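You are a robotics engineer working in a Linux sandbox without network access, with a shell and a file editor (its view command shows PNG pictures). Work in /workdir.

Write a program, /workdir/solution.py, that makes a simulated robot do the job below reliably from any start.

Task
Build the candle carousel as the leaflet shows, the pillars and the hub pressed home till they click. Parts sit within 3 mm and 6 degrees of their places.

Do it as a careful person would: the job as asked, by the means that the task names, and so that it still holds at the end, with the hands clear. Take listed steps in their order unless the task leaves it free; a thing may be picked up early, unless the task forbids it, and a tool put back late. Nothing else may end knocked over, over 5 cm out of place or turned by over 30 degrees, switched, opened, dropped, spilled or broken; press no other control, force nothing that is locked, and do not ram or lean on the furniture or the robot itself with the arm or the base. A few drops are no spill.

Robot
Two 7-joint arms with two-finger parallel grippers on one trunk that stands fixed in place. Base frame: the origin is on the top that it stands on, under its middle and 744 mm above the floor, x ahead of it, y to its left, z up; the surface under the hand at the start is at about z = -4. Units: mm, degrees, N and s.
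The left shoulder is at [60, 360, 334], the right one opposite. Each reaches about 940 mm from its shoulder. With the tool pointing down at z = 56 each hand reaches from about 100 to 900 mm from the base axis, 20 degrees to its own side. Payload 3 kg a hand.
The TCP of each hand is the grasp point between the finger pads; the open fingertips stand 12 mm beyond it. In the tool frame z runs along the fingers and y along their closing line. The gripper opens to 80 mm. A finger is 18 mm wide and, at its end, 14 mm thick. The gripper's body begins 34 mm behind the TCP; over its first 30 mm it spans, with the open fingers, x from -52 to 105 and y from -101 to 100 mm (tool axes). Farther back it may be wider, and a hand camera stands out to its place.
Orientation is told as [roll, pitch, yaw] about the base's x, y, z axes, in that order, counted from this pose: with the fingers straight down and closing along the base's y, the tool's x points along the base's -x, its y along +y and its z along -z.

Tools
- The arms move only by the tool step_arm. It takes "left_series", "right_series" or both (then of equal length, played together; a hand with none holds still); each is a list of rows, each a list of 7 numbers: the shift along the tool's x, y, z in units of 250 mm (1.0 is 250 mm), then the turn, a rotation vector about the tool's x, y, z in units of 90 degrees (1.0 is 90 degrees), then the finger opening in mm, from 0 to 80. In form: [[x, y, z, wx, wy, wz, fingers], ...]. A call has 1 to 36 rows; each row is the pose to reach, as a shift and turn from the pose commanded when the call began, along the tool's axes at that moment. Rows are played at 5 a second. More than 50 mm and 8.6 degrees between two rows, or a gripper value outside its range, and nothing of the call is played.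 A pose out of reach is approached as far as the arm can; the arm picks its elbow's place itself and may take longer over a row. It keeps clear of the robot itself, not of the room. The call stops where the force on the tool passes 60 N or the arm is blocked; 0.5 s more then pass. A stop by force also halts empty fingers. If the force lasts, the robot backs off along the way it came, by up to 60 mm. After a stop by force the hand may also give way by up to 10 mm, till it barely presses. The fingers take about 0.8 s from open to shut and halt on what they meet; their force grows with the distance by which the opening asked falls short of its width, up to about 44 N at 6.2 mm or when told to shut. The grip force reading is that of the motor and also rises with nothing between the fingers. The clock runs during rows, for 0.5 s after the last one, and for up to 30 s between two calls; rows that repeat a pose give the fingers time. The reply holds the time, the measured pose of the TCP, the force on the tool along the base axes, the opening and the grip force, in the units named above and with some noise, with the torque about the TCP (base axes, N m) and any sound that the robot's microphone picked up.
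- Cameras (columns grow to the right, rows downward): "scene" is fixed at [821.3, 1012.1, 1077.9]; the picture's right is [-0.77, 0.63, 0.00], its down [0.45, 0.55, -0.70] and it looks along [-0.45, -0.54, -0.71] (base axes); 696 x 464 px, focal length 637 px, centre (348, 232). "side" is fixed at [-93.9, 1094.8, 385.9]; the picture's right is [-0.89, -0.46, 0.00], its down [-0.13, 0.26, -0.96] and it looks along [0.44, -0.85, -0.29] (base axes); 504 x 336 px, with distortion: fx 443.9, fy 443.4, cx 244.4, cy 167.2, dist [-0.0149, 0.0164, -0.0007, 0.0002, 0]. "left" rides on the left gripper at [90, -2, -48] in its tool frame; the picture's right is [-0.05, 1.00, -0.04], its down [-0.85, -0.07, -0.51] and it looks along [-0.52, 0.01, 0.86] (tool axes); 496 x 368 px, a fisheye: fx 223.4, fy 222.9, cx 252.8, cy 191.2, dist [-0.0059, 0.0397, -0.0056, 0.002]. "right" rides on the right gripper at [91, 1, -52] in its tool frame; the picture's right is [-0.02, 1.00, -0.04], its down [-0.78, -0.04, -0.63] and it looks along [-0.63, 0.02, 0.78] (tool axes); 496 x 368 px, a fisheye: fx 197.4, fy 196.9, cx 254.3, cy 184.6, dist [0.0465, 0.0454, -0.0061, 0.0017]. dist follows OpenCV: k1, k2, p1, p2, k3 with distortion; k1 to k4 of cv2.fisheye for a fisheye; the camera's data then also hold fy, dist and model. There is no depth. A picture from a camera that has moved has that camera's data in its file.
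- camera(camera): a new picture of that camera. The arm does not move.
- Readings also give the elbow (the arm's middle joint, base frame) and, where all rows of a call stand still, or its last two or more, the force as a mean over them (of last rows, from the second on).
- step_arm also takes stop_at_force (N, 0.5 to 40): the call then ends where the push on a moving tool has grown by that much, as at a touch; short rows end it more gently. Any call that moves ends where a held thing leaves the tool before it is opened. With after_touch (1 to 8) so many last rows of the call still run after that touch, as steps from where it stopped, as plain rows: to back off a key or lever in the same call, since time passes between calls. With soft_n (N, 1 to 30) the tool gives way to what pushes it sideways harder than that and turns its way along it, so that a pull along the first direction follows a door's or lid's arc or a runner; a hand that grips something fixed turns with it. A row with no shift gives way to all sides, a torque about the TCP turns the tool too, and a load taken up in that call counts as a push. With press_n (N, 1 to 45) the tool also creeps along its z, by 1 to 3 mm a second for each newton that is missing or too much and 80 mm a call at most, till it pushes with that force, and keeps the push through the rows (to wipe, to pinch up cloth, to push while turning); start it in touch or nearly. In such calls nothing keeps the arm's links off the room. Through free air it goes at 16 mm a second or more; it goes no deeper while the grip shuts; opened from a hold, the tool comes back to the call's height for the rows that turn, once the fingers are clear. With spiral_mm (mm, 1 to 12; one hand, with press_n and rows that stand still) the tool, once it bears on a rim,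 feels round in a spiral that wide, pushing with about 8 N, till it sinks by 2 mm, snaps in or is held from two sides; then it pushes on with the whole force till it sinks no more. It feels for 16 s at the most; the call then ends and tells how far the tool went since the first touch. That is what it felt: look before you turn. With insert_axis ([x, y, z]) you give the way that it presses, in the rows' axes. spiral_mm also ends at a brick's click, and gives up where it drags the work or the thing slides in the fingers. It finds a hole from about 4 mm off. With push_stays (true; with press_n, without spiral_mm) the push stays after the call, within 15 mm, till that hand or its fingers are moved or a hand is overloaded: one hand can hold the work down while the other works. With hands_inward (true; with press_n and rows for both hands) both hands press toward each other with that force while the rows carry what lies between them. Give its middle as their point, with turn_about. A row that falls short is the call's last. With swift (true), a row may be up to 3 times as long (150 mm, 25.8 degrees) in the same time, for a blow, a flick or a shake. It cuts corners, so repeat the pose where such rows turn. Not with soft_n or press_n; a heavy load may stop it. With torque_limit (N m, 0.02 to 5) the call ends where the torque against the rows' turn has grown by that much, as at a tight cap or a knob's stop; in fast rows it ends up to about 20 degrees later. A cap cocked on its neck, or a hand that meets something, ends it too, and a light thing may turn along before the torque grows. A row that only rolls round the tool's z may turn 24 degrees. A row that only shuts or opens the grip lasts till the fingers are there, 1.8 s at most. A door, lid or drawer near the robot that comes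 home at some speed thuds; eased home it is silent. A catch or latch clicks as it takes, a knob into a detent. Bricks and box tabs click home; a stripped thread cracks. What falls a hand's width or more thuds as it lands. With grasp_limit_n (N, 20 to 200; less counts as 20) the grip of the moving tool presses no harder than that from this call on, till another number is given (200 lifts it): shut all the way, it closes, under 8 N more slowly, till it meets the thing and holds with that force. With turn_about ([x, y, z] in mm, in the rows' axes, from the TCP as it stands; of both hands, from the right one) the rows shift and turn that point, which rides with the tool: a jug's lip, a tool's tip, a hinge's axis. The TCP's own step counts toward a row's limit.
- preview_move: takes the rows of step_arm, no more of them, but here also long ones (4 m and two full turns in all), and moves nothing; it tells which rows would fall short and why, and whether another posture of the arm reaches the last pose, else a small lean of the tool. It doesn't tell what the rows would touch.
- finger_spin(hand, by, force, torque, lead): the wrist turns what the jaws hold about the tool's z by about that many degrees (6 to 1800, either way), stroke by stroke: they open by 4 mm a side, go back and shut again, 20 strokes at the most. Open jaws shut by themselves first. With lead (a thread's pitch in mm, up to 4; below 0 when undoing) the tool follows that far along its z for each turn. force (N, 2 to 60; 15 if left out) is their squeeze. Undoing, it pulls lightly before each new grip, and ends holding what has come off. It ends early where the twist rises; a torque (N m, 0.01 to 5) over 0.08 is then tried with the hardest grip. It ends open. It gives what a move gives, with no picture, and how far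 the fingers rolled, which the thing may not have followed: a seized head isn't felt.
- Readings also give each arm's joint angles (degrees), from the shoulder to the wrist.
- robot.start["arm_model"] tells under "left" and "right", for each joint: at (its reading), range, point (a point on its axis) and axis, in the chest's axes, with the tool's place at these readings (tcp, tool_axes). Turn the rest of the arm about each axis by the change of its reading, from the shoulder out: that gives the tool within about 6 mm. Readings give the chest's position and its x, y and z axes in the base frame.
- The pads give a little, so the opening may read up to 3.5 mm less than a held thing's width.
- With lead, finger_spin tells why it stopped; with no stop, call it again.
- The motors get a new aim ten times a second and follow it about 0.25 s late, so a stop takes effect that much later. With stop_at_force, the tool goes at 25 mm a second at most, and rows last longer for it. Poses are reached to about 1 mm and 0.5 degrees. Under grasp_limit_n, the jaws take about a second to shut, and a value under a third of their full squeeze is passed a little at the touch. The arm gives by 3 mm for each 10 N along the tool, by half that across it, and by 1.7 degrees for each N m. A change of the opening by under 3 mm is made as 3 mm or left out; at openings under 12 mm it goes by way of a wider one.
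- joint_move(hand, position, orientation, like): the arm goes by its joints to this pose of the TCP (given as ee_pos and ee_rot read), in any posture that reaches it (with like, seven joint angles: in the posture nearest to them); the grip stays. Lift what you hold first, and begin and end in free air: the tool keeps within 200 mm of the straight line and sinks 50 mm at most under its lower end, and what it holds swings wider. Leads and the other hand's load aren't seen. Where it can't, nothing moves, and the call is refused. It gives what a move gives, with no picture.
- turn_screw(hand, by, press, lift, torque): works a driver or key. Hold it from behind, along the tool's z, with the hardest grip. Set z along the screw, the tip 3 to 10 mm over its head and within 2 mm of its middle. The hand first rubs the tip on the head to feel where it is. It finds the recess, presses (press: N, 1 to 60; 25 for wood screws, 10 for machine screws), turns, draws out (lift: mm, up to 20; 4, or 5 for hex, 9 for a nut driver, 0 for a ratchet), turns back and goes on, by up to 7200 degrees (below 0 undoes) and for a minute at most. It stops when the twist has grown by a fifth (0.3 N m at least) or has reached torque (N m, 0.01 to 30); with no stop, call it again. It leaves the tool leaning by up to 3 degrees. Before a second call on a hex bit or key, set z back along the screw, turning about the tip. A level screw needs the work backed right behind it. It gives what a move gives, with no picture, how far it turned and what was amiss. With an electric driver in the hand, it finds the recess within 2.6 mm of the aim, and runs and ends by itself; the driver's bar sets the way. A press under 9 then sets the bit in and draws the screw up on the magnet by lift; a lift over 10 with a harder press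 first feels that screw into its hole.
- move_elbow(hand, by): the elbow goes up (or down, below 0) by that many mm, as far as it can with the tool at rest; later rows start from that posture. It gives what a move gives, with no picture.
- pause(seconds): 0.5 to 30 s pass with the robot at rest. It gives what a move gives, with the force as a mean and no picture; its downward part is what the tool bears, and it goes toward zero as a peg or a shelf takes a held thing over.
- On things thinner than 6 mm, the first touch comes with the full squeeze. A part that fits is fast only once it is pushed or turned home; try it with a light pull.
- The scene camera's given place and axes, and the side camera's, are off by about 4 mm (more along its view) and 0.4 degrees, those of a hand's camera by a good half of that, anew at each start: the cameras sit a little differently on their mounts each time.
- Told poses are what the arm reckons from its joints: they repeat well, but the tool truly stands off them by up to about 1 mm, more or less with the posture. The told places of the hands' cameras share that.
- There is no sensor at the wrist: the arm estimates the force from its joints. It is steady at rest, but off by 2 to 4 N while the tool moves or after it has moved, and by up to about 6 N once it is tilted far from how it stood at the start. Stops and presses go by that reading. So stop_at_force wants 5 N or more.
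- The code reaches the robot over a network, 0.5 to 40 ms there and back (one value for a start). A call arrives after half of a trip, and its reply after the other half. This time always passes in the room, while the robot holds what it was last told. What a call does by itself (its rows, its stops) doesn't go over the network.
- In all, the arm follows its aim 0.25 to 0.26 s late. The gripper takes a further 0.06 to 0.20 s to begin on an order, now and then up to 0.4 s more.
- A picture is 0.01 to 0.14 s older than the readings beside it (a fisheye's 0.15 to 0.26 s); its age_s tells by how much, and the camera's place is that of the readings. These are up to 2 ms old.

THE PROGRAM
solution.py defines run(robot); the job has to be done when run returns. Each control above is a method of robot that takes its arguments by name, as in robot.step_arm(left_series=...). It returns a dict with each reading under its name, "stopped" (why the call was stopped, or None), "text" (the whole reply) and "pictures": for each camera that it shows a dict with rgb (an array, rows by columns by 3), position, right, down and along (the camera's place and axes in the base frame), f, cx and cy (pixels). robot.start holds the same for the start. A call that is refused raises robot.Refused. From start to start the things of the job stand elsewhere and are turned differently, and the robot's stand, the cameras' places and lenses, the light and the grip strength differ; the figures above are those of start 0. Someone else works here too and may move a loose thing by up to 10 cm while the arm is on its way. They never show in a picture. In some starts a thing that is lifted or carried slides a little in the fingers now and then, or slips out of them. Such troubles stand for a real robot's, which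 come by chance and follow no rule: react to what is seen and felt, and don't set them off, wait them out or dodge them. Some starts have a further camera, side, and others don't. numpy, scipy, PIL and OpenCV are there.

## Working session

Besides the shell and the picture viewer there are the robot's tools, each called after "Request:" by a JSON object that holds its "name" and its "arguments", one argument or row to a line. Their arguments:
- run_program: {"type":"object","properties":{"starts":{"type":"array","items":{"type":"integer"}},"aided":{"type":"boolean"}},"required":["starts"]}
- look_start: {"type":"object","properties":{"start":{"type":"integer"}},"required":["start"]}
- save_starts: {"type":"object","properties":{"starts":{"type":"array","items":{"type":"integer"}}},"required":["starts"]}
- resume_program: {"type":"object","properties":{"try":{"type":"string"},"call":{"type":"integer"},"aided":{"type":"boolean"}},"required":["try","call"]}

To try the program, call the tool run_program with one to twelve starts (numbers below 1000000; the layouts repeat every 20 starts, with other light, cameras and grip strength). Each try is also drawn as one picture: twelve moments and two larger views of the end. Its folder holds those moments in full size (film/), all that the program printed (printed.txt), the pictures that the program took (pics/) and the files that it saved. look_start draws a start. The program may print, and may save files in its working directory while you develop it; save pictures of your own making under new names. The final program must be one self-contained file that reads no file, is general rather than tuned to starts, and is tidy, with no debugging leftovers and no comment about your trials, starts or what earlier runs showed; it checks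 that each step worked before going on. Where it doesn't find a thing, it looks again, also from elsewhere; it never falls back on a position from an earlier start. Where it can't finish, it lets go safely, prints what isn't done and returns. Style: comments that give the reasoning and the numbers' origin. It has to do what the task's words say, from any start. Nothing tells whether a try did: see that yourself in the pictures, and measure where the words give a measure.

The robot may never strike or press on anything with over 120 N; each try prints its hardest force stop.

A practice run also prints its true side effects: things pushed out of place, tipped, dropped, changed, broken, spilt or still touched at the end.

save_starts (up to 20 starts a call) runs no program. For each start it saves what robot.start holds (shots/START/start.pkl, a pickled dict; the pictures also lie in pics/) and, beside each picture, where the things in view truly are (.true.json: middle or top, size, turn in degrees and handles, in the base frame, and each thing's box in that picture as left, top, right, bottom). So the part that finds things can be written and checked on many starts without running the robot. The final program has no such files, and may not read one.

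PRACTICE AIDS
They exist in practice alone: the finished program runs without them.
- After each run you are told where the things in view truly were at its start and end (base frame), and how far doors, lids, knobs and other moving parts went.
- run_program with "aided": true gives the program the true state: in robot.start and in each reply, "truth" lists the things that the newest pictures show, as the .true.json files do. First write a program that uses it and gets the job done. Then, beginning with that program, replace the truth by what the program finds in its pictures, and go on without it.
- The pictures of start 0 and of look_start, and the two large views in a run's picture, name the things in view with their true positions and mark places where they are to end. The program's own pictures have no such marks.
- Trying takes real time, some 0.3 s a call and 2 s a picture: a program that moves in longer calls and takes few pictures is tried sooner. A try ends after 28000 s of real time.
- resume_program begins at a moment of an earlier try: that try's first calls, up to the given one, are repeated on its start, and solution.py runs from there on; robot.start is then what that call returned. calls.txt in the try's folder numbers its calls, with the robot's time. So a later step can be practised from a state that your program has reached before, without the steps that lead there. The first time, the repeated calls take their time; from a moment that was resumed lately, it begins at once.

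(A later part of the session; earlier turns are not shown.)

```bash
cd /workdir; for s in 0 2 4; do echo == $s; dev/pr.sh 011_start$s 'PLACE disc.*tilt 71' 8; done; echo == 3; dev/pr.sh 011_start3 'PICK spindle' 40 | grep -v 'held\|feel False'
```

```text
== 0
[142 191s] PLACE disc left [361. 183. 71.] yaw -75 tilt 71 cost 11.1 q [ 47. 11. 0. 124. -27. 111. -20.] cpu 39
[146 196s] held disc agr 0.91 n 352 tcp [ 0.4 -0. -0.2] rot [0.2 0.1 0. ] foot [ 0.4 -0.1 -0.2] w 15.0 | true mid-mine [0.5 0.8 0.4] foot 241.0 tilt 0 yaw -105.0
[146 196s] sight base agr 0.00 n 0 d [0. 0. 0.] rot [0. 0. 0.] | true mid-mine [ 1.6 -0.2 -7.5] foot -4.0 tilt 0 yaw -105.0
[152 201s] held disc agr 0.95 n 702 tcp [-0.1 0. -0. ] rot [0.1 0.1 0.1] foot [-0.1 -0. 0. ] w 15.0 | true mid-mine [0.5 0.4 0.2] foot 240.0 tilt 0 yaw -104.0
[152 201s] sight spindle agr 0.00 n 0 d [-0.3 -0.1 -0. ] rot [-1.6 -0.3 0. ] in seat [0. 0. 0.] lean 0.0 yaw 0.0 | true mid-mine [ 0.8 -0.6 -0.2] foot 16.0 tilt 2 yaw -117.0
[152 201s] !! disc: the spindle does not show where it should be
[152 201s] PLACE disc left [361. 183. 70.] yaw 45 tilt 71 cost 12.0 q [ 5. 0. -1. 140. 46. 98. 29.] cpu 39
[156 205s] held disc agr 0.90 n 354 tcp [ 0.1 -0.1 0. ] rot [-0. -0.3 -0.1] foot [ 0.1 -0. -0.1] w 15.0 | true mid-mine [-0.1 -0.5 0.2] foot 241.0 tilt 0 yaw 15.0
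== 2
[154 205s] PLACE disc right [367. 29. 76.] yaw -51 tilt 71 cost 6.2 q [ 30. 6. 0. 133. 71. 82. 42.] cpu 36
[159 211s] held disc agr 0.91 n 373 tcp [ 0. -0.4 -0. ] rot [ 0.1 -0.2 0.1] foot [-0. -0.5 -0.1] w 16.2 | true mid-mine [0.3 1.1 0.9] foot 252.0 tilt 0 yaw 39.0
[159 211s] sight base agr 0.00 n 0 d [0. 0. 0.] rot [0. 0. 0.] | true mid-mine [ 1.2 0.6 -8.3] foot -2.0 tilt 0 yaw -81.0
[165 216s] held disc agr 0.93 n 744 tcp [-0.1 -0. 0. ] rot [0. 0.1 0. ] foot [-0.1 -0. 0. ] w 16.2 | true mid-mine [-0.4 1.3 0.6] foot 253.0 tilt 0 yaw 39.0
[165 216s] sight spindle agr 0.00 n 0 d [-0.1 0.1 0. ] rot [ 0. -0.1 0. ] in seat [0. 0. 0.] lean 0.0 yaw -0.0 | true mid-mine [ 2.9 -1.4 -1. ] foot 19.0 tilt 2 yaw -116.0
[165 216s] !! disc: the spindle does not show where it should be
[165 216s] PLACE disc right [367. 29. 76.] yaw -171 tilt 71 cost 7.0 q [ 67. -8. -2. 150. -106. 54. -39.] cpu 37
[171 225s] held disc agr 0.81 n 375 tcp [ 0.1 -0. -0.1] rot [-0.1 -0. -0.2] foot [ 0.1 0.1 -0.1] w 16.2 | true mid-mine [0.5 0.3 0.2] foot 252.0 tilt 0 yaw -80.0
== 4
[149 200s] PLACE disc right [ 348. -103. 74.] yaw 84 tilt 71 cost 9.2 q [ 57. 17. 0. 116. -28. 114. -22.] cpu 37
[153 204s] held disc agr 0.91 n 329 tcp [ 0.2 -0.1 -0.2] rot [-1.1 -0.1 0.6] foot [ 0.2 -0.2 -0.2] w 14.6 | true mid-mine [-0.1 -1.5 -0.4] foot 244.0 tilt 0 yaw 65.0
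[153 204s] sight base agr 0.00 n 0 d [0. 0. 0.] rot [0. 0. 0.] | true mid-mine [ 0.7 -1.1 -8.5] foot -3.0 tilt 0 yaw -54.0
[159 210s] held disc agr 0.90 n 658 tcp [-0. -0.1 -0. ] rot [-0.2 -0. -0.1] foot [-0. 0. -0.] w 14.6 | true mid-mine [-0.6 -1.8 0.1] foot 243.0 tilt 0 yaw 65.0
[159 210s] sight spindle agr 0.00 n 0 d [0.2 0.1 0. ] rot [0.8 0.6 0. ] in seat [0. 0. 0.] lean 0.0 yaw -0.0 | true mid-mine [ 0.9 -1.5 -0.8] foot 17.0 tilt 1 yaw -128.0
[159 210s] !! disc: the spindle does not show where it should be
[159 210s] PLACE disc right [ 348. -103. 73.] yaw -34 tilt 71 cost 10.0 q [ 18. 5. -1. 134. 48. 99. 31.] cpu 37
[165 216s] held disc agr 0.96 n 329 tcp [-0.1 0. 0. ] rot [-0.1 -0. 0. ] foot [-0.1 0. 0. ] w 14.6 | true mid-mine [-0.7 0.3 0.4] foot 243.0 tilt 0 yaw -53.0
== 3
[72 120s] PICK spindle left [489. 196. 179.] yaw -19 tilt 2 cost 0.0 q [ 21. -6. 0. 141. -1. 48. 3.] cpu 32
[77 128s] sight spindle agr 0.78 n 72 d [-0.2 -0.8 -0.4] rot [-0.1 -0.2 -0.1] | true mid-mine [-0.7 0.3 -1.1] foot -1.0 tilt 3 yaw -85.0
[81 132s] sight spindle agr 0.83 n 183 d [0.3 0.2 0.6] rot [-0.1 -0.2 -0.1] | true mid-mine [-0.6 0. -1.8] foot -1.0 tilt 3 yaw -85.0
[87 138s] width 5.4 exp 5.6
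[87 138s] PLACE spindle left [275. 18. 196.] yaw -55 tilt 0 cost 0.0 q [ 58. -18. 0. 152. 0. 46. 3.] cpu 32
[90 141s] sight base agr 0.96 n 383 d [-0.4 -0.3 -0. ] rot [ 0. 0. -0.1] | true mid-mine [ 0.5 0.5 -7.5] foot -6.0 tilt 0 yaw -103.0
[96 145s] sight base agr 0.97 n 792 d [ 0. 0.1 -0. ] rot [0. 0. 0.] | true mid-mine [ 0.4 0.4 -7.5] foot -6.0 tilt 0 yaw -103.0
[105 154s] sight spindle agr 0.87 n 75 d [ 0. 0.2 -0.5] rot [ 0.2 0.4 54.3] in seat [ 0.2 -0.1 0. ] lean 0.5 yaw 0.0 | true mid-mine [-2.6 3.4 -1.2] foot 15.0 tilt 2 yaw -124.0
[105 154s] PICK disc right [289. 190. 31.] yaw 51 tilt 0 cost 0.1 q [ 67. 30. -0. 117. -0. 33. 16.] cpu 33
[113 168s] sight disc agr 0.94 n 394 d [-0.2 0.8 -0.5] rot [-0. 0.1 -0.1] | true mid-mine [-0.5 -0.3 -0.2] foot -1.0 tilt 0 yaw 21.0
[117 172s] sight disc agr 0.95 n 795 d [-0.1 0.3 -0.1] rot [-0.1 0.1 0. ] | true mid-mine [-0.4 -0.7 -0.1] foot -1.0 tilt 0 yaw 21.0
[120 174s] width 15.0 exp 15.9
[120 174s] PLACE disc right [228. -33. 64.] yaw 47 tilt -0 cost 0.2 q [ 63. 3. -0. 162. 1. 15. 15.] cpu 34
[125 182s] sight base agr 0.97 n 222 d [ 0.5 0.5 -0. ] rot [0. 0. 0.2] | true mid-mine [-0.1 -0.1 -7.5] foot -6.0 tilt 0 yaw -103.0
[128 184s] sight base agr 0.93 n 504 d [0. 0.1 0. ] rot [ 0. 0. -0.1] | true mid-mine [-0.1 -0.2 -7.5] foot -6.0 tilt 0 yaw -103.0
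[133 188s] >> step_arm stopped in row 2 (right hand): the force on the tool changed by as much as was asked; the commanded pose now lies on the row's line, as far along as the tool got []
[133 188s] feel True miss [-0.4 0.5 1.2] dF [-0.2 -0.8 0. ]
[137 191s] sight disc agr 0.98 n 401 d [-0.1 -0.1 -0.3] rot [-0.1 0.3 0.2] in seat [-0.3 0.5 -0.6] lean 0.2 yaw 0.2 | true mid-mine [-0.8 0.2 -0.6] foot 32.0 tilt 0 yaw 17.0
[137 191s] PICK disc right [228. -32. 58.] yaw -72 tilt 71 cost 2.0 q [ 39. 11. -0. 163. 109. 69. 7.] cpu 35
[138 192s] !! disc: the right arm has no free way
[138 192s] PICK disc right [228. -32. 58.] yaw -72 tilt 71 cost 12.0 q [ 39. 11. -0. 163. 109. 69. 7.] cpu 35
[138 192s] !! disc: the right arm has no free way
[138 192s] PICK disc right [228. -32. 58.] yaw -72 tilt 71 cost 22.0 q [ 39. 11. -0. 163. 109. 69. 7.] cpu 35
[138 192s] !! disc: the right arm has no free way
[138 192s] PICK disc right [228. -32. 58.] yaw 138 tilt 71 cost 23.1 q [ 86. 25. -0. 134. -48. 85. -16.] cpu 35
[143 200s] sight base agr 0.86 n 194 d [-1.1 0.2 -0. ] rot [-0. 0. 0.1] | true mid-mine [ 1. -0.3 -7.5] foot -6.0 tilt 0 yaw -103.0
[143 200s] sight disc agr 0.91 n 195 d [ 0.1 0.5 -0.3] rot [ 0.3 -0. -0.1] in seat [-0.1 0.9 -0.9] lean 0.2 yaw 0.1 | true mid-mine [ 0.2 -0.2 -0.2] foot 32.0 tilt 0 yaw 17.0
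[147 204s] sight disc agr 0.88 n 516 d [-0.1 -0. -0.3] rot [-0.2 0.2 -0.1] in seat [-0.1 0.9 -1.2] lean 0.3 yaw 0.0 | true mid-mine [ 0.2 -0.3 0. ] foot 32.0 tilt 0 yaw 17.0
[152 208s] width 14.7 exp 15.9
[152 208s] PLACE disc right [274. 18. 71.] yaw 18 tilt 71 cost 15.7 q [ 46. 24. 0. 105. 30. 116. 24.] cpu 36
[157 215s] sight base agr 0.00 n 0 d [0. 0. 0.] rot [0. 0. 0.] | true mid-mine [ 1. -0.3 -7.5] foot -6.0 tilt 0 yaw -103.0
```

```bash
cd /workdir; rm -f v/a.png; python3 dev/sheet.py v/a.png 3 1 1 runs/011_start0/pics/{146,149,152}_left.png runs/011_start2/pics/{159,162,165}_right.png; grep -n 'not where\|search base' runs/011_start3/printed.txt
```

```text
1:[28 35s]   search base [[326.0, 5.0, -11.0]] 1.6s
15:[31 64s] !! the base is not where it was
16:[37 71s]   search base [[275.0, 18.0, -4.0]] 0.1sTraceback (most recent call last):
  File "/workdir/dev/sheet.py", line 13, in <module>
    a=sys.argv[1:]; sheet(a[4:],a[0],int(a[1]),float(a[2]),a[3]=='1')
                    ~~~~~^^^^^^^^^^^^^^^^^^^^^^^^^^^^^^^^^^^^^^^^^^^^
  File "/workdir/dev/sheet.py", line 4, in sheet
    ims=[Image.open(f).convert('RGB') for f in files]
         ~~~~~~~~~~^^^
    fp = builtins.open(filename, "rb")
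FileNotFoundError: [Errno 2] No such file or directory: 'runs/011_start0/pics/146_left.png'
```

View /workdir/v/a.png

```text
The path /workdir/v/a.png does not exist. Please provide a valid path.
```

```bash
cd /workdir; ls runs/011_start0/pics | grep png | tr '\n' ' '; grep camera runs/011_start0/calls.txt | cut -d' ' -f1 | tr '\n' ' '; cat > dev/pics.py <<'EOF'
"pics.py run:n,n,.. ... -> v/a.png (rotated by 180)"
import sys,pickle,cv2,numpy as np
ims=[]
for a in sys.argv[1:]:
    r,ns=a.split(':'); log=pickle.load(open(f'/workdir/runs/{r}/log.pkl','rb'))
    P={p['n']:p for n,k,o in log if n=='camera' for p in o['pictures'].values()}
    for n in ns.split(','):
        im=P[int(n)]['rgb'][::-1,::-1,::-1].copy(); cv2.putText(im,f'{r} {n}',(3,14),0,.5,(0,255,255)); ims.append(im)
c=min(3,len(ims)); ims+=[0*ims[0]]*(-len(ims)%c)
cv2.imwrite('/workdir/v/a.png',np.vstack([np.hstack(ims[i:i+c]) for i in range(0,len(ims),c)]))
EOF
python3 dev/pics.py 011_start0:146,149,152 011_start2:159,162,165
```

```text
000_left.png 000_right.png 000_scene.png 000_side.png 007_left.png 011_left.png 014_left.png 018_left.png 024_right.png 028_right.png 031_right.png 035_right.png 039_right.png 044_right.png 049_right.png 054_right.png 064_left.png 069_left.png 074_left.png 078_left.png 084_left.png 089_left.png 096_left.png 102_left.png 112_left.png 119_left.png 124_left.png 136_left.png 143_left.png 153_left.png 158_left.png 162_left.png 170_left.png 173_left.png 177_left.png 181_left.png 184_left.png 187_left.png 194_left.png 197_left.png 200_left.png 205_left.png 208_left.png 211_left.png 6 9 12 15 20 23 26 29 32 36 40 44 52 56 60 64 69 73 79 85 94 100 104 115 121 130 135 139 146 149 152 156 159 162 168 171 174 178 181 184 
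```

View /workdir/v/a.png

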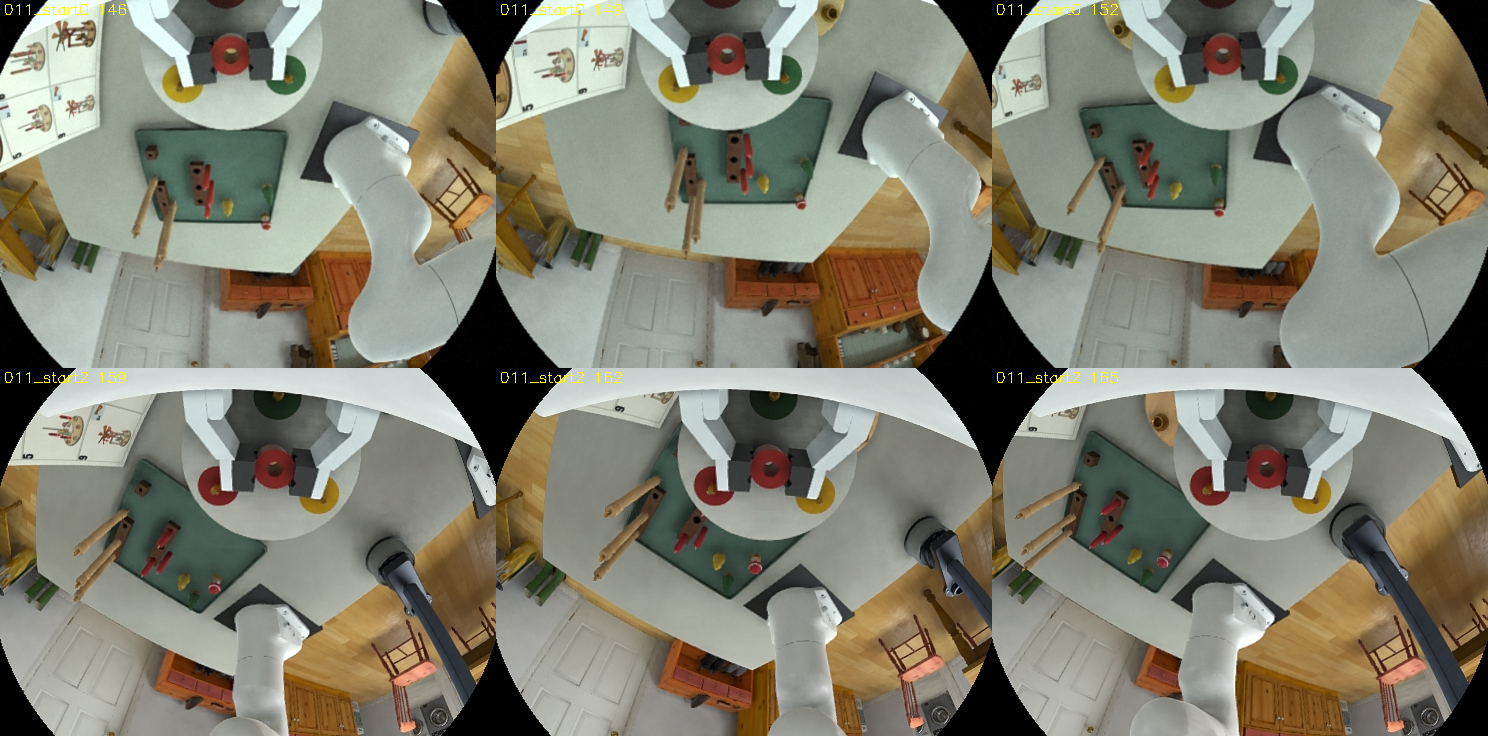

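```bash
cd /workdir/dev && python3 - <<'EOF'
from ed import *
sub('k','backward = bearing(above[:3, 1]) + 90','backward = bearing(above[:3, 1]) - 90')
sub('g','''            return Sighting(members, views, thing.seat.pose, (1, 1, 0.5, 2, 2, 0), others, start=thing.pose, reach=9)
''','''            return max((Sighting(members, views, guess, (1, 1, 0.5, 2, 2, 0), others, reach=9)
                        for guess in (thing.pose, thing.seat.pose)), key=lambda seen: seen.agreement)
''')
span('h','    def route(','        for (up, first)','''    def route(self, start, posture):
        """The lowest way between postures: (path up, postures before and after crossing over, path down), or None."""
        balls = self.surroundings()
        pairs = product(self.ways_up(start, balls), self.ways_up(posture, balls))
''')
sub('h','''        route = route or self.route(posture)
        if route is None:
            raise Failed(f"the {self.name} arm has no free way")
''','''        route = route or self.route(self.joints, posture)
        if route is None:
            # A detour with the hand high up and far out, where it has room to turn.
            via = (self.joints + posture) / 2
            via[1:6] = -10, 0, 100, 0, 90
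            first, route = self.route(self.joints, via), self.route(via, posture)
            if not (first and route):
                raise Failed(f"the {self.name} arm has no free way")
            self.travel(via, first)
''')
sub('h','and self.route(posture)','and self.route(self.joints, posture)')
EOF
cd ..; python3 dev/build.py resume=011_start2:154
```

```text
1776 lines
```

Request:
{"name": "resume_program", "arguments": {
  "try": "011_start2",
  "call": 154,
  "aided": true
}}

```text
start 2: the program ran to its end; ended at 341 s after 106 calls; force stops 0; side effects: cc fir is still touched; picture: runs/012_start2/film.png
truly, at the start (base frame, mm): carousel base middle [368.0, 30.0, 20.0], turned -81.0 degrees; spindle middle [478.0, 236.0, 106.0], turned -87.0 degrees; carousel disc middle [292.0, 244.0, 19.0], turned -8.0 degrees; fir tree middle [250.0, 397.0, 33.0], turned -27.0 degrees; toadstool middle [241.0, 318.0, 26.0], turned 119.0 degrees; wooden bell middle [299.0, 367.0, 27.0], turned 170.0 degrees; three-armed crown middle [471.0, -229.0, 25.0], turned -90.0 degrees; vane middle [290.0, -355.0, 27.0], turned -90.0 degrees; vane middle [338.0, -355.0, 27.0], turned -90.0 degrees; vane middle [386.0, -354.0, 27.0], turned -90.0 degrees; vane middle [433.0, -354.0, 27.0], turned -90.0 degrees; vane middle [481.0, -354.0, 27.0], turned -90.0 degrees; vane middle [529.0, -353.0, 27.0], turned -90.0 degrees; small red candle middle [384.0, 371.0, 38.0], turned -171.0 degrees; small red candle middle [361.0, 337.0, 38.0], turned 164.0 degrees; small red candle middle [388.0, 279.0, 38.0], turned 102.0 degrees
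truly, at the end (base frame, mm): carousel base middle [368.0, 30.0, 20.0], turned -81.0 degrees; spindle middle [364.0, 30.0, 122.0], turned -115.0 degrees; carousel disc middle [367.0, 30.0, 64.0], turned 40.0 degrees; fir tree middle [387.0, 5.0, 118.0], turned -59.0 degrees; toadstool middle [241.0, 318.0, 26.0], turned 119.0 degrees; wooden bell middle [334.0, 24.0, 76.0], turned -37.0 degrees; three-armed crown middle [471.0, -229.0, 25.0], turned -90.0 degrees; vane middle [290.0, -355.0, 27.0], turned -90.0 degrees; vane middle [338.0, -355.0, 27.0], turned -90.0 degrees; vane middle [386.0, -354.0, 27.0], turned -90.0 degrees; vane middle [433.0, -354.0, 27.0], turned -90.0 degrees; vane middle [481.0, -354.0, 27.0], turned -90.0 degrees; vane middle [529.0, -353.0, 27.0], turned -90.0 degrees; small red candle middle [384.0, 371.0, 38.0], turned -171.0 degrees; small red candle middle [361.0, 337.0, 38.0], turned 164.0 degrees; small red candle middle [388.0, 279.0, 38.0], turned 102.0 degrees
```

```bash
cd /workdir; r=$(ls runs | tail -1); echo $r; dev/pr.sh $r 'PLACE' 120
```

```text
012_start2
[154 0s] PLACE disc right [367. 29. 76.] yaw -51 tilt 71 cost 6.2 q [ 30. 6. 0. 133. 71. 82. 42.] cpu 1
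[159 211s] held disc agr 0.91 n 374 tcp [ 0. -0.4 -0. ] rot [ 0.1 -0.2 0.1] foot [-0. -0.5 -0.1] w 16.2 | true mid-mine [-0.1 0.9 0. ] foot 251.0 tilt 0 yaw 39.0
[159 211s] sight base agr 0.00 n 0 d [0. 0. 0.] rot [0. 0. 0.] | true mid-mine [ 1.2 0.6 -8.3] foot -2.0 tilt 0 yaw -81.0
[165 216s] held disc agr 0.93 n 744 tcp [-0.1 -0. 0. ] rot [-0. 0.1 -0. ] foot [-0.1 -0. 0.1] w 16.2 | true mid-mine [-0.1 0.5 0.7] foot 251.0 tilt 0 yaw 39.0
[165 216s] sight spindle agr 0.85 n 51 d [-0. 0.2 -0.2] rot [ 1.1 1.6 -0. ] in seat [ 0.1 0.1 -0.2] lean 2.0 yaw 0.0 | true mid-mine [ 0. 0.5 -0.8] foot 19.0 tilt 2 yaw -116.0
[171 223s] feel False miss [-0.4 0. -0.6] dF [ 0.2 -0.4 0.7]
[172 224s] feel False miss [-0.3 -0.5 0.6] dF [-1. 1.5 -0.9]
[173 230s] feel False miss [ 0.5 0.8 -0.4] dF [-0.1 -0.5 1.3]
[178 235s] feel False miss [ 0.2 -0.6 -0.4] dF [0.5 0.8 1.7]
[183 239s] sight disc agr 0.98 n 349 d [0.1 0.5 0.2] rot [ 0. -0.2 -0.1] in seat [ 0.3 -0.3 -1.7] lean 0.3 yaw -0.0 | true mid-mine [-0.2 0.7 0.3] foot 47.0 tilt 0 yaw 39.0
[183 239s] PICK bell left [298. 369. 42.] yaw 12 tilt 20 cost 1.0 q [ -3. -6. -2. 168. 5. 38. 3.] cpu 6
[191 255s] !! the bell is not where it was
[197 261s] search bell [] 0.3s
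[204 271s] search bell [[327.0, 420.0, 4.0]] 0.1s
[204 271s] width 39.6 exp 19.1
[204 271s] PICK bell left [327. 419. 42.] yaw 66 tilt 20 cost 0.4 q [-13. -6. -4. 169. 27. 33. 24.] cpu 12
[209 284s] sight bell agr 0.93 n 54 d [ 0.2 0.2 -0.2] rot [-0.1 0. 0.1] | true mid-mine [-0.2 -0.7 -1. ] foot 3.0 tilt 0 yaw 168.0
[211 287s] feel False miss [-0.4 0.1 -0.1] dF [ 2.5 -0.4 -0.1]
[213 288s] sight bell agr 0.93 n 150 d [-0.1 -0.2 0.9] rot [ 0.3 -0. -2.2] | true mid-mine [-0.1 -0.5 -1.9] foot 3.0 tilt 0 yaw 168.0
[219 293s] width 16.6 exp 19.1
[219 293s] PLACE bell left [333. 23. 91.] yaw -141 tilt 20 cost 2.3 q [ 54. 6. 1. 147. -37. 35. -54.] cpu 12
[224 301s] held bell agr 0.92 n 68 tcp [-0.3 0. 0.1] rot [0. 0.3 0.4] foot [-0.1 -0.1 0.2] w 16.6 | true mid-mine [-0.3 -0.7 -1.2] foot 86.0 tilt 1 yaw -36.0
[224 301s] sight base agr 0.96 n 404 d [ 0.8 1. -0. ] rot [ 0. 0. -0.3] | true mid-mine [ 0.4 -0.4 -8.3] foot -2.0 tilt 0 yaw -81.0
[224 301s] sight disc agr 0.97 n 429 d [-1.1 -0.2 1. ] rot [ 0.1 -0.2 -0.1] in seat [-0.7 0.2 -0.7] lean 0.6 yaw -0.1 | true mid-mine [ 0.2 -0.1 -0.7] foot 47.0 tilt 0 yaw 39.0
[230 305s] held bell agr 0.93 n 67 tcp [-0.4 0. 0.1] rot [-0. 0.3 -0. ] foot [-0.2 0. 0.2] w 16.6 | true mid-mine [-0. 0.1 -1.3] foot 66.0 tilt 1 yaw -36.0
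[230 305s] sight disc agr 0.98 n 859 d [ 0. -0.1 -0.1] rot [0. 0. 0.] in seat [-0.7 0.1 -0.8] lean 0.5 yaw -0.1 | true mid-mine [ 0.2 -0. -0.6] foot 47.0 tilt 0 yaw 39.0
[235 310s] feel False miss [-0.3 -0. 0.2] dF [-0.2 -0.4 4. ]
[239 313s] sight bell agr 0.91 n 62 d [ 0.7 0.7 -0.2] rot [ 0.8 -1.7 -0. ] in seat [-0.5 -0.6 -1.5] lean 1.9 yaw -36.3 | true mid-mine [ 0.6 -1.1 -0.9] foot 52.0 tilt 2 yaw -37.0
[239 313s] PICK tree left [251. 399. 51.] yaw 11 tilt 31 cost 0.0 q [-11. -6. 0. 166. -1. 51. 1.] cpu 18
[245 325s] sight tree agr 0.93 n 42 d [ 0.3 -1.8 -0. ] rot [-0.2 -0.3 -0.2] | true mid-mine [-0.6 -0.1 0.5] foot 3.0 tilt 0 yaw -27.0
[247 328s] feel False miss [ 0.8 -0.2 -0.5] dF [-1. -1.6 1.8]
[249 329s] sight tree agr 0.94 n 115 d [ 0.3 -0.2 0.8] rot [-0.6 -1.1 -0.4] | true mid-mine [-0.3 -0.2 -0.3] foot 3.0 tilt 0 yaw -27.0
[255 334s] width 15.5 exp 15.8
[255 334s] PLACE tree left [387. 4. 102.] yaw -21 tilt 30 cost 6.5 q [ 44. 21. -0. 119. 11. 68. 16.] cpu 18
[260 341s] held tree agr 0.92 n 46 tcp [-0.1 -0.3 -0. ] rot [0. 0.1 0.4] foot [-0. -0.5 0. ] w 15.5 | true mid-mine [-0.9 -0.1 -0.7] foot 88.0 tilt 1 yaw -59.0
[260 341s] sight base agr 0.93 n 347 d [ 1.2 0.1 -0. ] rot [ 0. -0. 0.1] | true mid-mine [-0.8 -0.5 -8.3] foot -2.0 tilt 0 yaw -81.0
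[260 341s] sight disc agr 0.84 n 392 d [ 0.4 0.2 -0. ] rot [ 0.7 -1.7 0.6] in seat [-0.2 0. -0.8] lean 2.4 yaw 0.5 | true mid-mine [-1. -0.1 -0.6] foot 45.0 tilt 2 yaw 40.0
n _
ValueError: setting an array element with a sequence. The requested array has an inhomogeneous shape after 2 dimensions. The detected shape was (2, 2) + inhomogeneous part.
```

```bash
cd /workdir/dev && python3 - <<'EOF'
from ed import *
sub('g','''                return np.divide(*np.sum(found, axis=0) + (0, 3))''','''                return sum(score[0] for score, _ in found) / (3 + sum(count for _, count in found))''')
EOF
cd ..; head -3 runs/012_start2/calls.txt; tail -1 runs/012_start2/calls.txt; python3 dev/build.py resume=012_start2:255
```

```text
1 1.0 s step_arm
2 3.5 s joint_move
3 6.3 s joint_move
260 340.9 s camera
1776 lines
```

Request:
{"name": "resume_program", "arguments": {
  "try": "012_start2",
  "call": 255,
  "aided": true
}}

```text
start 2: the program ran to its end; ended at 381 s after 36 calls; force stops 0; side effects: cc toadstool is still touched; picture: runs/013_start2/film.png
truly, at the start (base frame, mm): carousel base middle [368.0, 30.0, 20.0], turned -81.0 degrees; spindle middle [478.0, 236.0, 106.0], turned -87.0 degrees; carousel disc middle [292.0, 244.0, 19.0], turned -8.0 degrees; fir tree middle [250.0, 397.0, 33.0], turned -27.0 degrees; toadstool middle [241.0, 318.0, 26.0], turned 119.0 degrees; wooden bell middle [299.0, 367.0, 27.0], turned 170.0 degrees; three-armed crown middle [471.0, -229.0, 25.0], turned -90.0 degrees; vane middle [290.0, -355.0, 27.0], turned -90.0 degrees; vane middle [338.0, -355.0, 27.0], turned -90.0 degrees; vane middle [386.0, -354.0, 27.0], turned -90.0 degrees; vane middle [433.0, -354.0, 27.0], turned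 -90.0 degrees; vane middle [481.0, -354.0, 27.0], turned -90.0 degrees; vane middle [529.0, -353.0, 27.0], turned -90.0 degrees; small red candle middle [384.0, 371.0, 38.0], turned -171.0 degrees; small red candle middle [361.0, 337.0, 38.0], turned 164.0 degrees; small red candle middle [388.0, 279.0, 38.0], turned 102.0 degrees
truly, at the end (base frame, mm): carousel base middle [368.0, 30.0, 20.0], turned -81.0 degrees; spindle middle [367.0, 27.0, 122.0], turned -115.0 degrees; carousel disc middle [367.0, 29.0, 64.0], turned 40.0 degrees; fir tree middle [388.0, 3.0, 82.0], turned -58.0 degrees; toadstool middle [241.0, 318.0, 34.0], turned 119.0 degrees; wooden bell middle [334.0, 23.0, 77.0], turned -37.0 degrees; three-armed crown middle [471.0, -229.0, 25.0], turned -90.0 degrees; vane middle [290.0, -355.0, 27.0], turned -90.0 degrees; vane middle [338.0, -355.0, 27.0], turned -90.0 degrees; vane middle [386.0, -354.0, 27.0], turned -90.0 degrees; vane middle [433.0, -354.0, 27.0], turned -90.0 degrees; vane middle [481.0, -354.0, 27.0], turned -90.0 degrees; vane middle [529.0, -353.0, 27.0], turned -90.0 degrees; small red candle middle [384.0, 371.0, 38.0], turned -171.0 degrees; small red candle middle [361.0, 337.0, 38.0], turned 164.0 degrees; small red candle middle [388.0, 279.0, 38.0], turned 102.0 degrees
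```

```bash
cd /workdir; r=$(ls runs | tail -1); echo $r; dev/pr.sh $r 'PLACE' 200 | grep -v 'sight base\|feel False' | cut -c1-170
```

```text
013_start2
[255 0s] PLACE tree left [387. 4. 102.] yaw -21 tilt 30 cost 6.5 q [ 44. 21. -0. 119. 11. 68. 16.] cpu 0
[260 341s] held tree agr 0.92 n 46 tcp [-0.1 -0.3 -0. ] rot [0. 0.1 0.4] foot [-0. -0.5 0. ] w 15.5 | true mid-mine [-1.4 -0.4 -0.4] foot 88.0 tilt 1 yaw -59.0
[260 341s] sight disc agr 0.80 n 397 d [0.5 0.3 0.1] rot [ 0.4 -1.8 0.5] in seat [-0.2 0.1 -0.7] lean 2.4 yaw 0.5 | true mid-mine [-1.1 -0.2 -0.7] foot 45.0 tilt 2 yaw 40
[266 346s] held tree agr 0.93 n 46 tcp [-0.1 -0. 0. ] rot [-0. 0.1 -0.1] foot [-0. 0. 0.1] w 15.5 | true mid-mine [-1.2 -0.1 -0.4] foot 68.0 tilt 2 yaw -58.0
[266 346s] sight disc agr 0.82 n 839 d [-0.1 -0. -0.3] rot [-0.2 -0. -0. ] in seat [-0.2 0.1 -0.9] lean 2.4 yaw 0.5 | true mid-mine [-1. -0.3 -0.5] foot 45.0 tilt 2 yaw 4
[272 352s] sight tree agr 0.91 n 40 d [-0.2 -0.1 -0. ] rot [1.5 0.9 0.5] in seat [-0.1 -0.3 -1.6] lean 1.9 yaw 18.2 | true mid-mine [-0.9 -0.4 -1.4] foot 52.0 tilt 2 yaw 
[272 352s] PICK toadstool right [238. 319. 42.] yaw -55 tilt 24 cost 11.2 q [ 71. 38. 2. 104. 41. 27. 92.] cpu 5
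[281 372s] sight toadstool agr 0.84 n 63 d [ 2.2 -1.3 0.2] rot [-0.2 0.7 0. ] | true mid-mine [-0.1 0.6 0.2] foot 3.0 tilt 0 yaw 119.0
[285 376s] sight toadstool agr 0.94 n 214 d [-0.6 -0.2 1.3] rot [-0.7 0.2 0.8] | true mid-mine [ 0.4 0.5 -1.1] foot 3.0 tilt 0 yaw 119.0
[291 381s] width 24.8 exp 26.8
[291 381s] PLACE toadstool right [379. 62. 95.] yaw 45 tilt 23 cost 2.0 q [ 53. 25. -0. 113. 2. 65. 7.] cpu 5
[291 381s] !! toadstool: the right arm has no free way
[291 381s] PLACE toadstool right [379. 62. 95.] yaw 45 tilt 23 cost 12.0 q [ 53. 25. -0. 113. 2. 65. 7.] cpu 6
[291 381s] !! toadstool: the right arm has no free way
[291 381s] PLACE toadstool right [378. 62. 94.] yaw 129 tilt 26 cost 19.0 q [ 59. 19. 0. 125. -35. 48. -44.] cpu 6
[291 381s] !! toadstool: the right arm has no free way
[291 381s] PLACE toadstool right [379. 62. 95.] yaw 45 tilt 23 cost 22.0 q [ 53. 25. -0. 113. 2. 65. 7.] cpu 6
[291 381s] !! toadstool: the right arm has no free way
Traceback (most recent call last):
<run_path>.Failed: the right arm has no free way
```

```bash
cd /workdir && wc -l src/*.py dev/*.py && cat src/a_head.py src/b_geom.py src/c_kin.py
```

```text
    12 src/a_head.py
    94 src/b_geom.py
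    68 src/c_kin.py
   147 src/d_solid.py
   109 src/e_parts.py
   352 src/f_vision.py
   190 src/g_world.py
   242 src/h_arm.py
   114 src/i_plan.py
   111 src/j_survey.py
   229 src/k_build.py
    11 dev/build.py
    62 dev/bundle.py
    27 dev/cam.py
    36 dev/e1.py
    26 dev/e2.py
    38 dev/e3.py
    18 dev/e4.py
     9 dev/ed.py
   105 dev/hooks.py
    74 dev/lab.py
    10 dev/pics.py
    25 dev/replay.py
    13 dev/sheet.py
    10 dev/show.py
    29 dev/t1.py
    62 dev/t10.py
    19 dev/t11.py
    24 dev/t12.py
    12 dev/t13.py
    19 dev/t14.py
     9 dev/t2.py
    15 dev/t3.py
     7 dev/t4.py
    17 dev/t5.py
    50 dev/t6.py
    18 dev/t7.py
     6 dev/t8.py
    20 dev/t9.py
    32 dev/x_arm.py
    30 dev/x_lib.py
  2501 total
"""Builds the candle carousel of the leaflet with two arms and their hand cameras."""
from collections import namedtuple
from functools import cached_property
from itertools import product

import cv2
import numpy as np
from scipy import ndimage
from scipy.spatial import ConvexHull
from scipy.spatial.distance import cdist
from scipy.spatial.transform import Rotation


# ---------------------------------------------------------------------------
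# Poses: 4 x 4 matrices, lengths in mm, angles in degrees
# ---------------------------------------------------------------------------
UP = np.array([0.0, 0.0, 1.0])
FINGERS_DOWN = np.diag([-1.0, 1.0, -1.0])  # the tool's axes at roll = pitch = yaw = 0


class Failed(Exception):
    """A step did not work; the text says what was seen or felt."""


def vec(*values):
    return np.array(values, float)


def norm(v):
    return np.linalg.norm(v, axis=-1)


def unit(v):
    return v / np.maximum(norm(v), 1e-9)[..., None]


def wrap(angle, period=360.0):
    return (angle + period / 2) % period - period / 2


def polar(radius, angle, z=0.0):
    return vec(radius * np.cos(np.radians(angle)), radius * np.sin(np.radians(angle)), z)


def bearing(v):
    return np.degrees(np.arctan2(v[1], v[0]))


def angle_between(a, b):
    return np.degrees(np.arccos(np.clip(unit(a) @ unit(b), -1, 1)))


def turn(rotvec):
    return cv2.Rodrigues(np.radians(np.asarray(rotvec, float)))[0]


def turn_of(matrix):
    return Rotation.from_matrix(matrix).as_rotvec(degrees=True)


def turn_onto(a, b):
    """The smallest rotation that takes direction a to direction b."""
    return turn(unit(np.cross(a, b)) * angle_between(a, b))


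def pose(position=(0, 0, 0), axes=None):
    T = np.eye(4)
    T[:3, 3] = position
    if axes is not None:
        T[:3, :3] = axes
    return T


def upright(position, yaw=0.0):
    return pose(position, turn(UP * yaw))


def inverse(T):
    return pose(-T[:3, :3].T @ T[:3, 3], T[:3, :3].T)


def apply(T, points):
    return np.asarray(points, float) @ T[:3, :3].T + T[:3, 3]


def shifted(T, by):
    return pose(T[:3, 3] + by, T[:3, :3])


def between(A, B, share):
    """The pose that share of the straight way from A to B."""
    rotvec = turn_of(A[:3, :3].T @ B[:3, :3])
    return pose(A[:3, 3] + share * (B[:3, 3] - A[:3, 3]), A[:3, :3] @ turn(share * rotvec))


def lean_of(T):
    return angle_between(T[:3, 2], UP)


def tool_axes(yaw, tilt=0.0):
    """Fingers down, tilted about their closing line (above 0 the camera rises), then yawed.

    At yaw 0 the camera is on the robot's side of the fingers.
    """
    return turn(UP * yaw) @ turn((0, tilt, 0)) @ FINGERS_DOWN


class Chain:
    """An arm's kinematics, from robot.start["arm_model"]; it serves to choose postures."""

    def __init__(self, model, chest):
        self.zero = np.array(model["at"], float)
        self.low, self.high = np.array(model["range"], float).T
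        self.points = apply(chest, model["point"])
        self.axes = unit(np.array(model["axis"], float) @ chest[:3, :3].T)
        tool = Rotation.from_matrix(np.array(model["tool_axes"], float).T).as_matrix()
        self.tool = chest @ pose(model["tcp"], tool)
        self.shoulder = self.points[0]

    def forward(self, joints):
        """The tool's pose, and a point on each joint's axis with that axis."""
        R, t = np.eye(3), np.zeros(3)
        points, axes = np.empty((7, 3)), np.empty((7, 3))
        for i, change in enumerate(joints - self.zero):
            points[i], axes[i] = R @ self.points[i] + t, R @ self.axes[i]
            R = R @ turn(self.axes[i] * change)
            t = points[i] - R @ self.points[i]
        return pose(t, R) @ self.tool, points, axes

    def is_easy(self, joints):
        """Whether every joint has some degrees left; nearer to a limit the robot swings its elbow out."""
        return joints is not None and np.minimum(joints - self.low, self.high - joints).min() > 2.5

    def solve(self, goal, seed, tidying=0):
        """Joints near seed that reach goal, or None.

        For the first tidying steps the spare freedom raises the elbow (third joint to 0) and avoids limits.
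        """
        joints = np.array(seed, float)
        for step in range(tidying + 30):
            T, points, axes = self.forward(joints)
            # 300 mm of shift count like one radian of turn.
            miss = np.r_[(goal[:3, 3] - T[:3, 3]) / 300, cv2.Rodrigues(goal[:3, :3] @ T[:3, :3].T)[0].ravel()]
            if step > tidying and norm(miss) < 0.002:
                return joints
            J = np.vstack([np.cross(axes, T[:3, 3] - points).T / 300, axes.T])
            back = J.T @ np.linalg.inv(J @ J.T + 0.002 * np.eye(6))
            change = np.degrees(back @ miss)
            if step < tidying:
                wish = np.clip(joints, self.low + 20, self.high - 20) - joints
                wish[2] = -0.4 * joints[2]
                change += wish - back @ (J @ wish)
            change *= min(1.0, 25 / max(np.abs(change).max(), 1e-9))
            joints = np.clip(joints + change, self.low + 1, self.high - 1)
        return None

    def postures(self, goal):
        """The distinct elbow-up postures that reach goal, the least twisted forearm first."""
        found = []
        heading = bearing(goal[:3, 3] - 200 * goal[:3, 2] - self.shoulder) * self.axes[0, 2]
        for twist in (0, 100, -100):
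            seed = vec(heading, 0, 0, 130, twist, 60, -45)
            # The last joint only rolls the tool, so its seed follows from the roll that is missing.
            T, _, axes = self.forward(seed)
            x_axis = turn_onto(goal[:3, 2], T[:3, 2]) @ goal[:3, 0]
            seed[6] += np.degrees(np.arctan2(np.cross(T[:3, 0], x_axis) @ axes[6], T[:3, 0] @ x_axis))
            joints = self.solve(goal, seed, tidying=14)
            # With a straight wrist and a twisted forearm the arm can hardly lift the tool.
            if not self.is_easy(joints) or abs(joints[2]) > 20 or (joints[5] < 8 and abs(joints[4]) > 30):
                continue
            if all(norm(joints - other) > 40 for other in found):
                found.append(joints)
        return sorted(found, key=lambda joints: abs(joints[4]))
```

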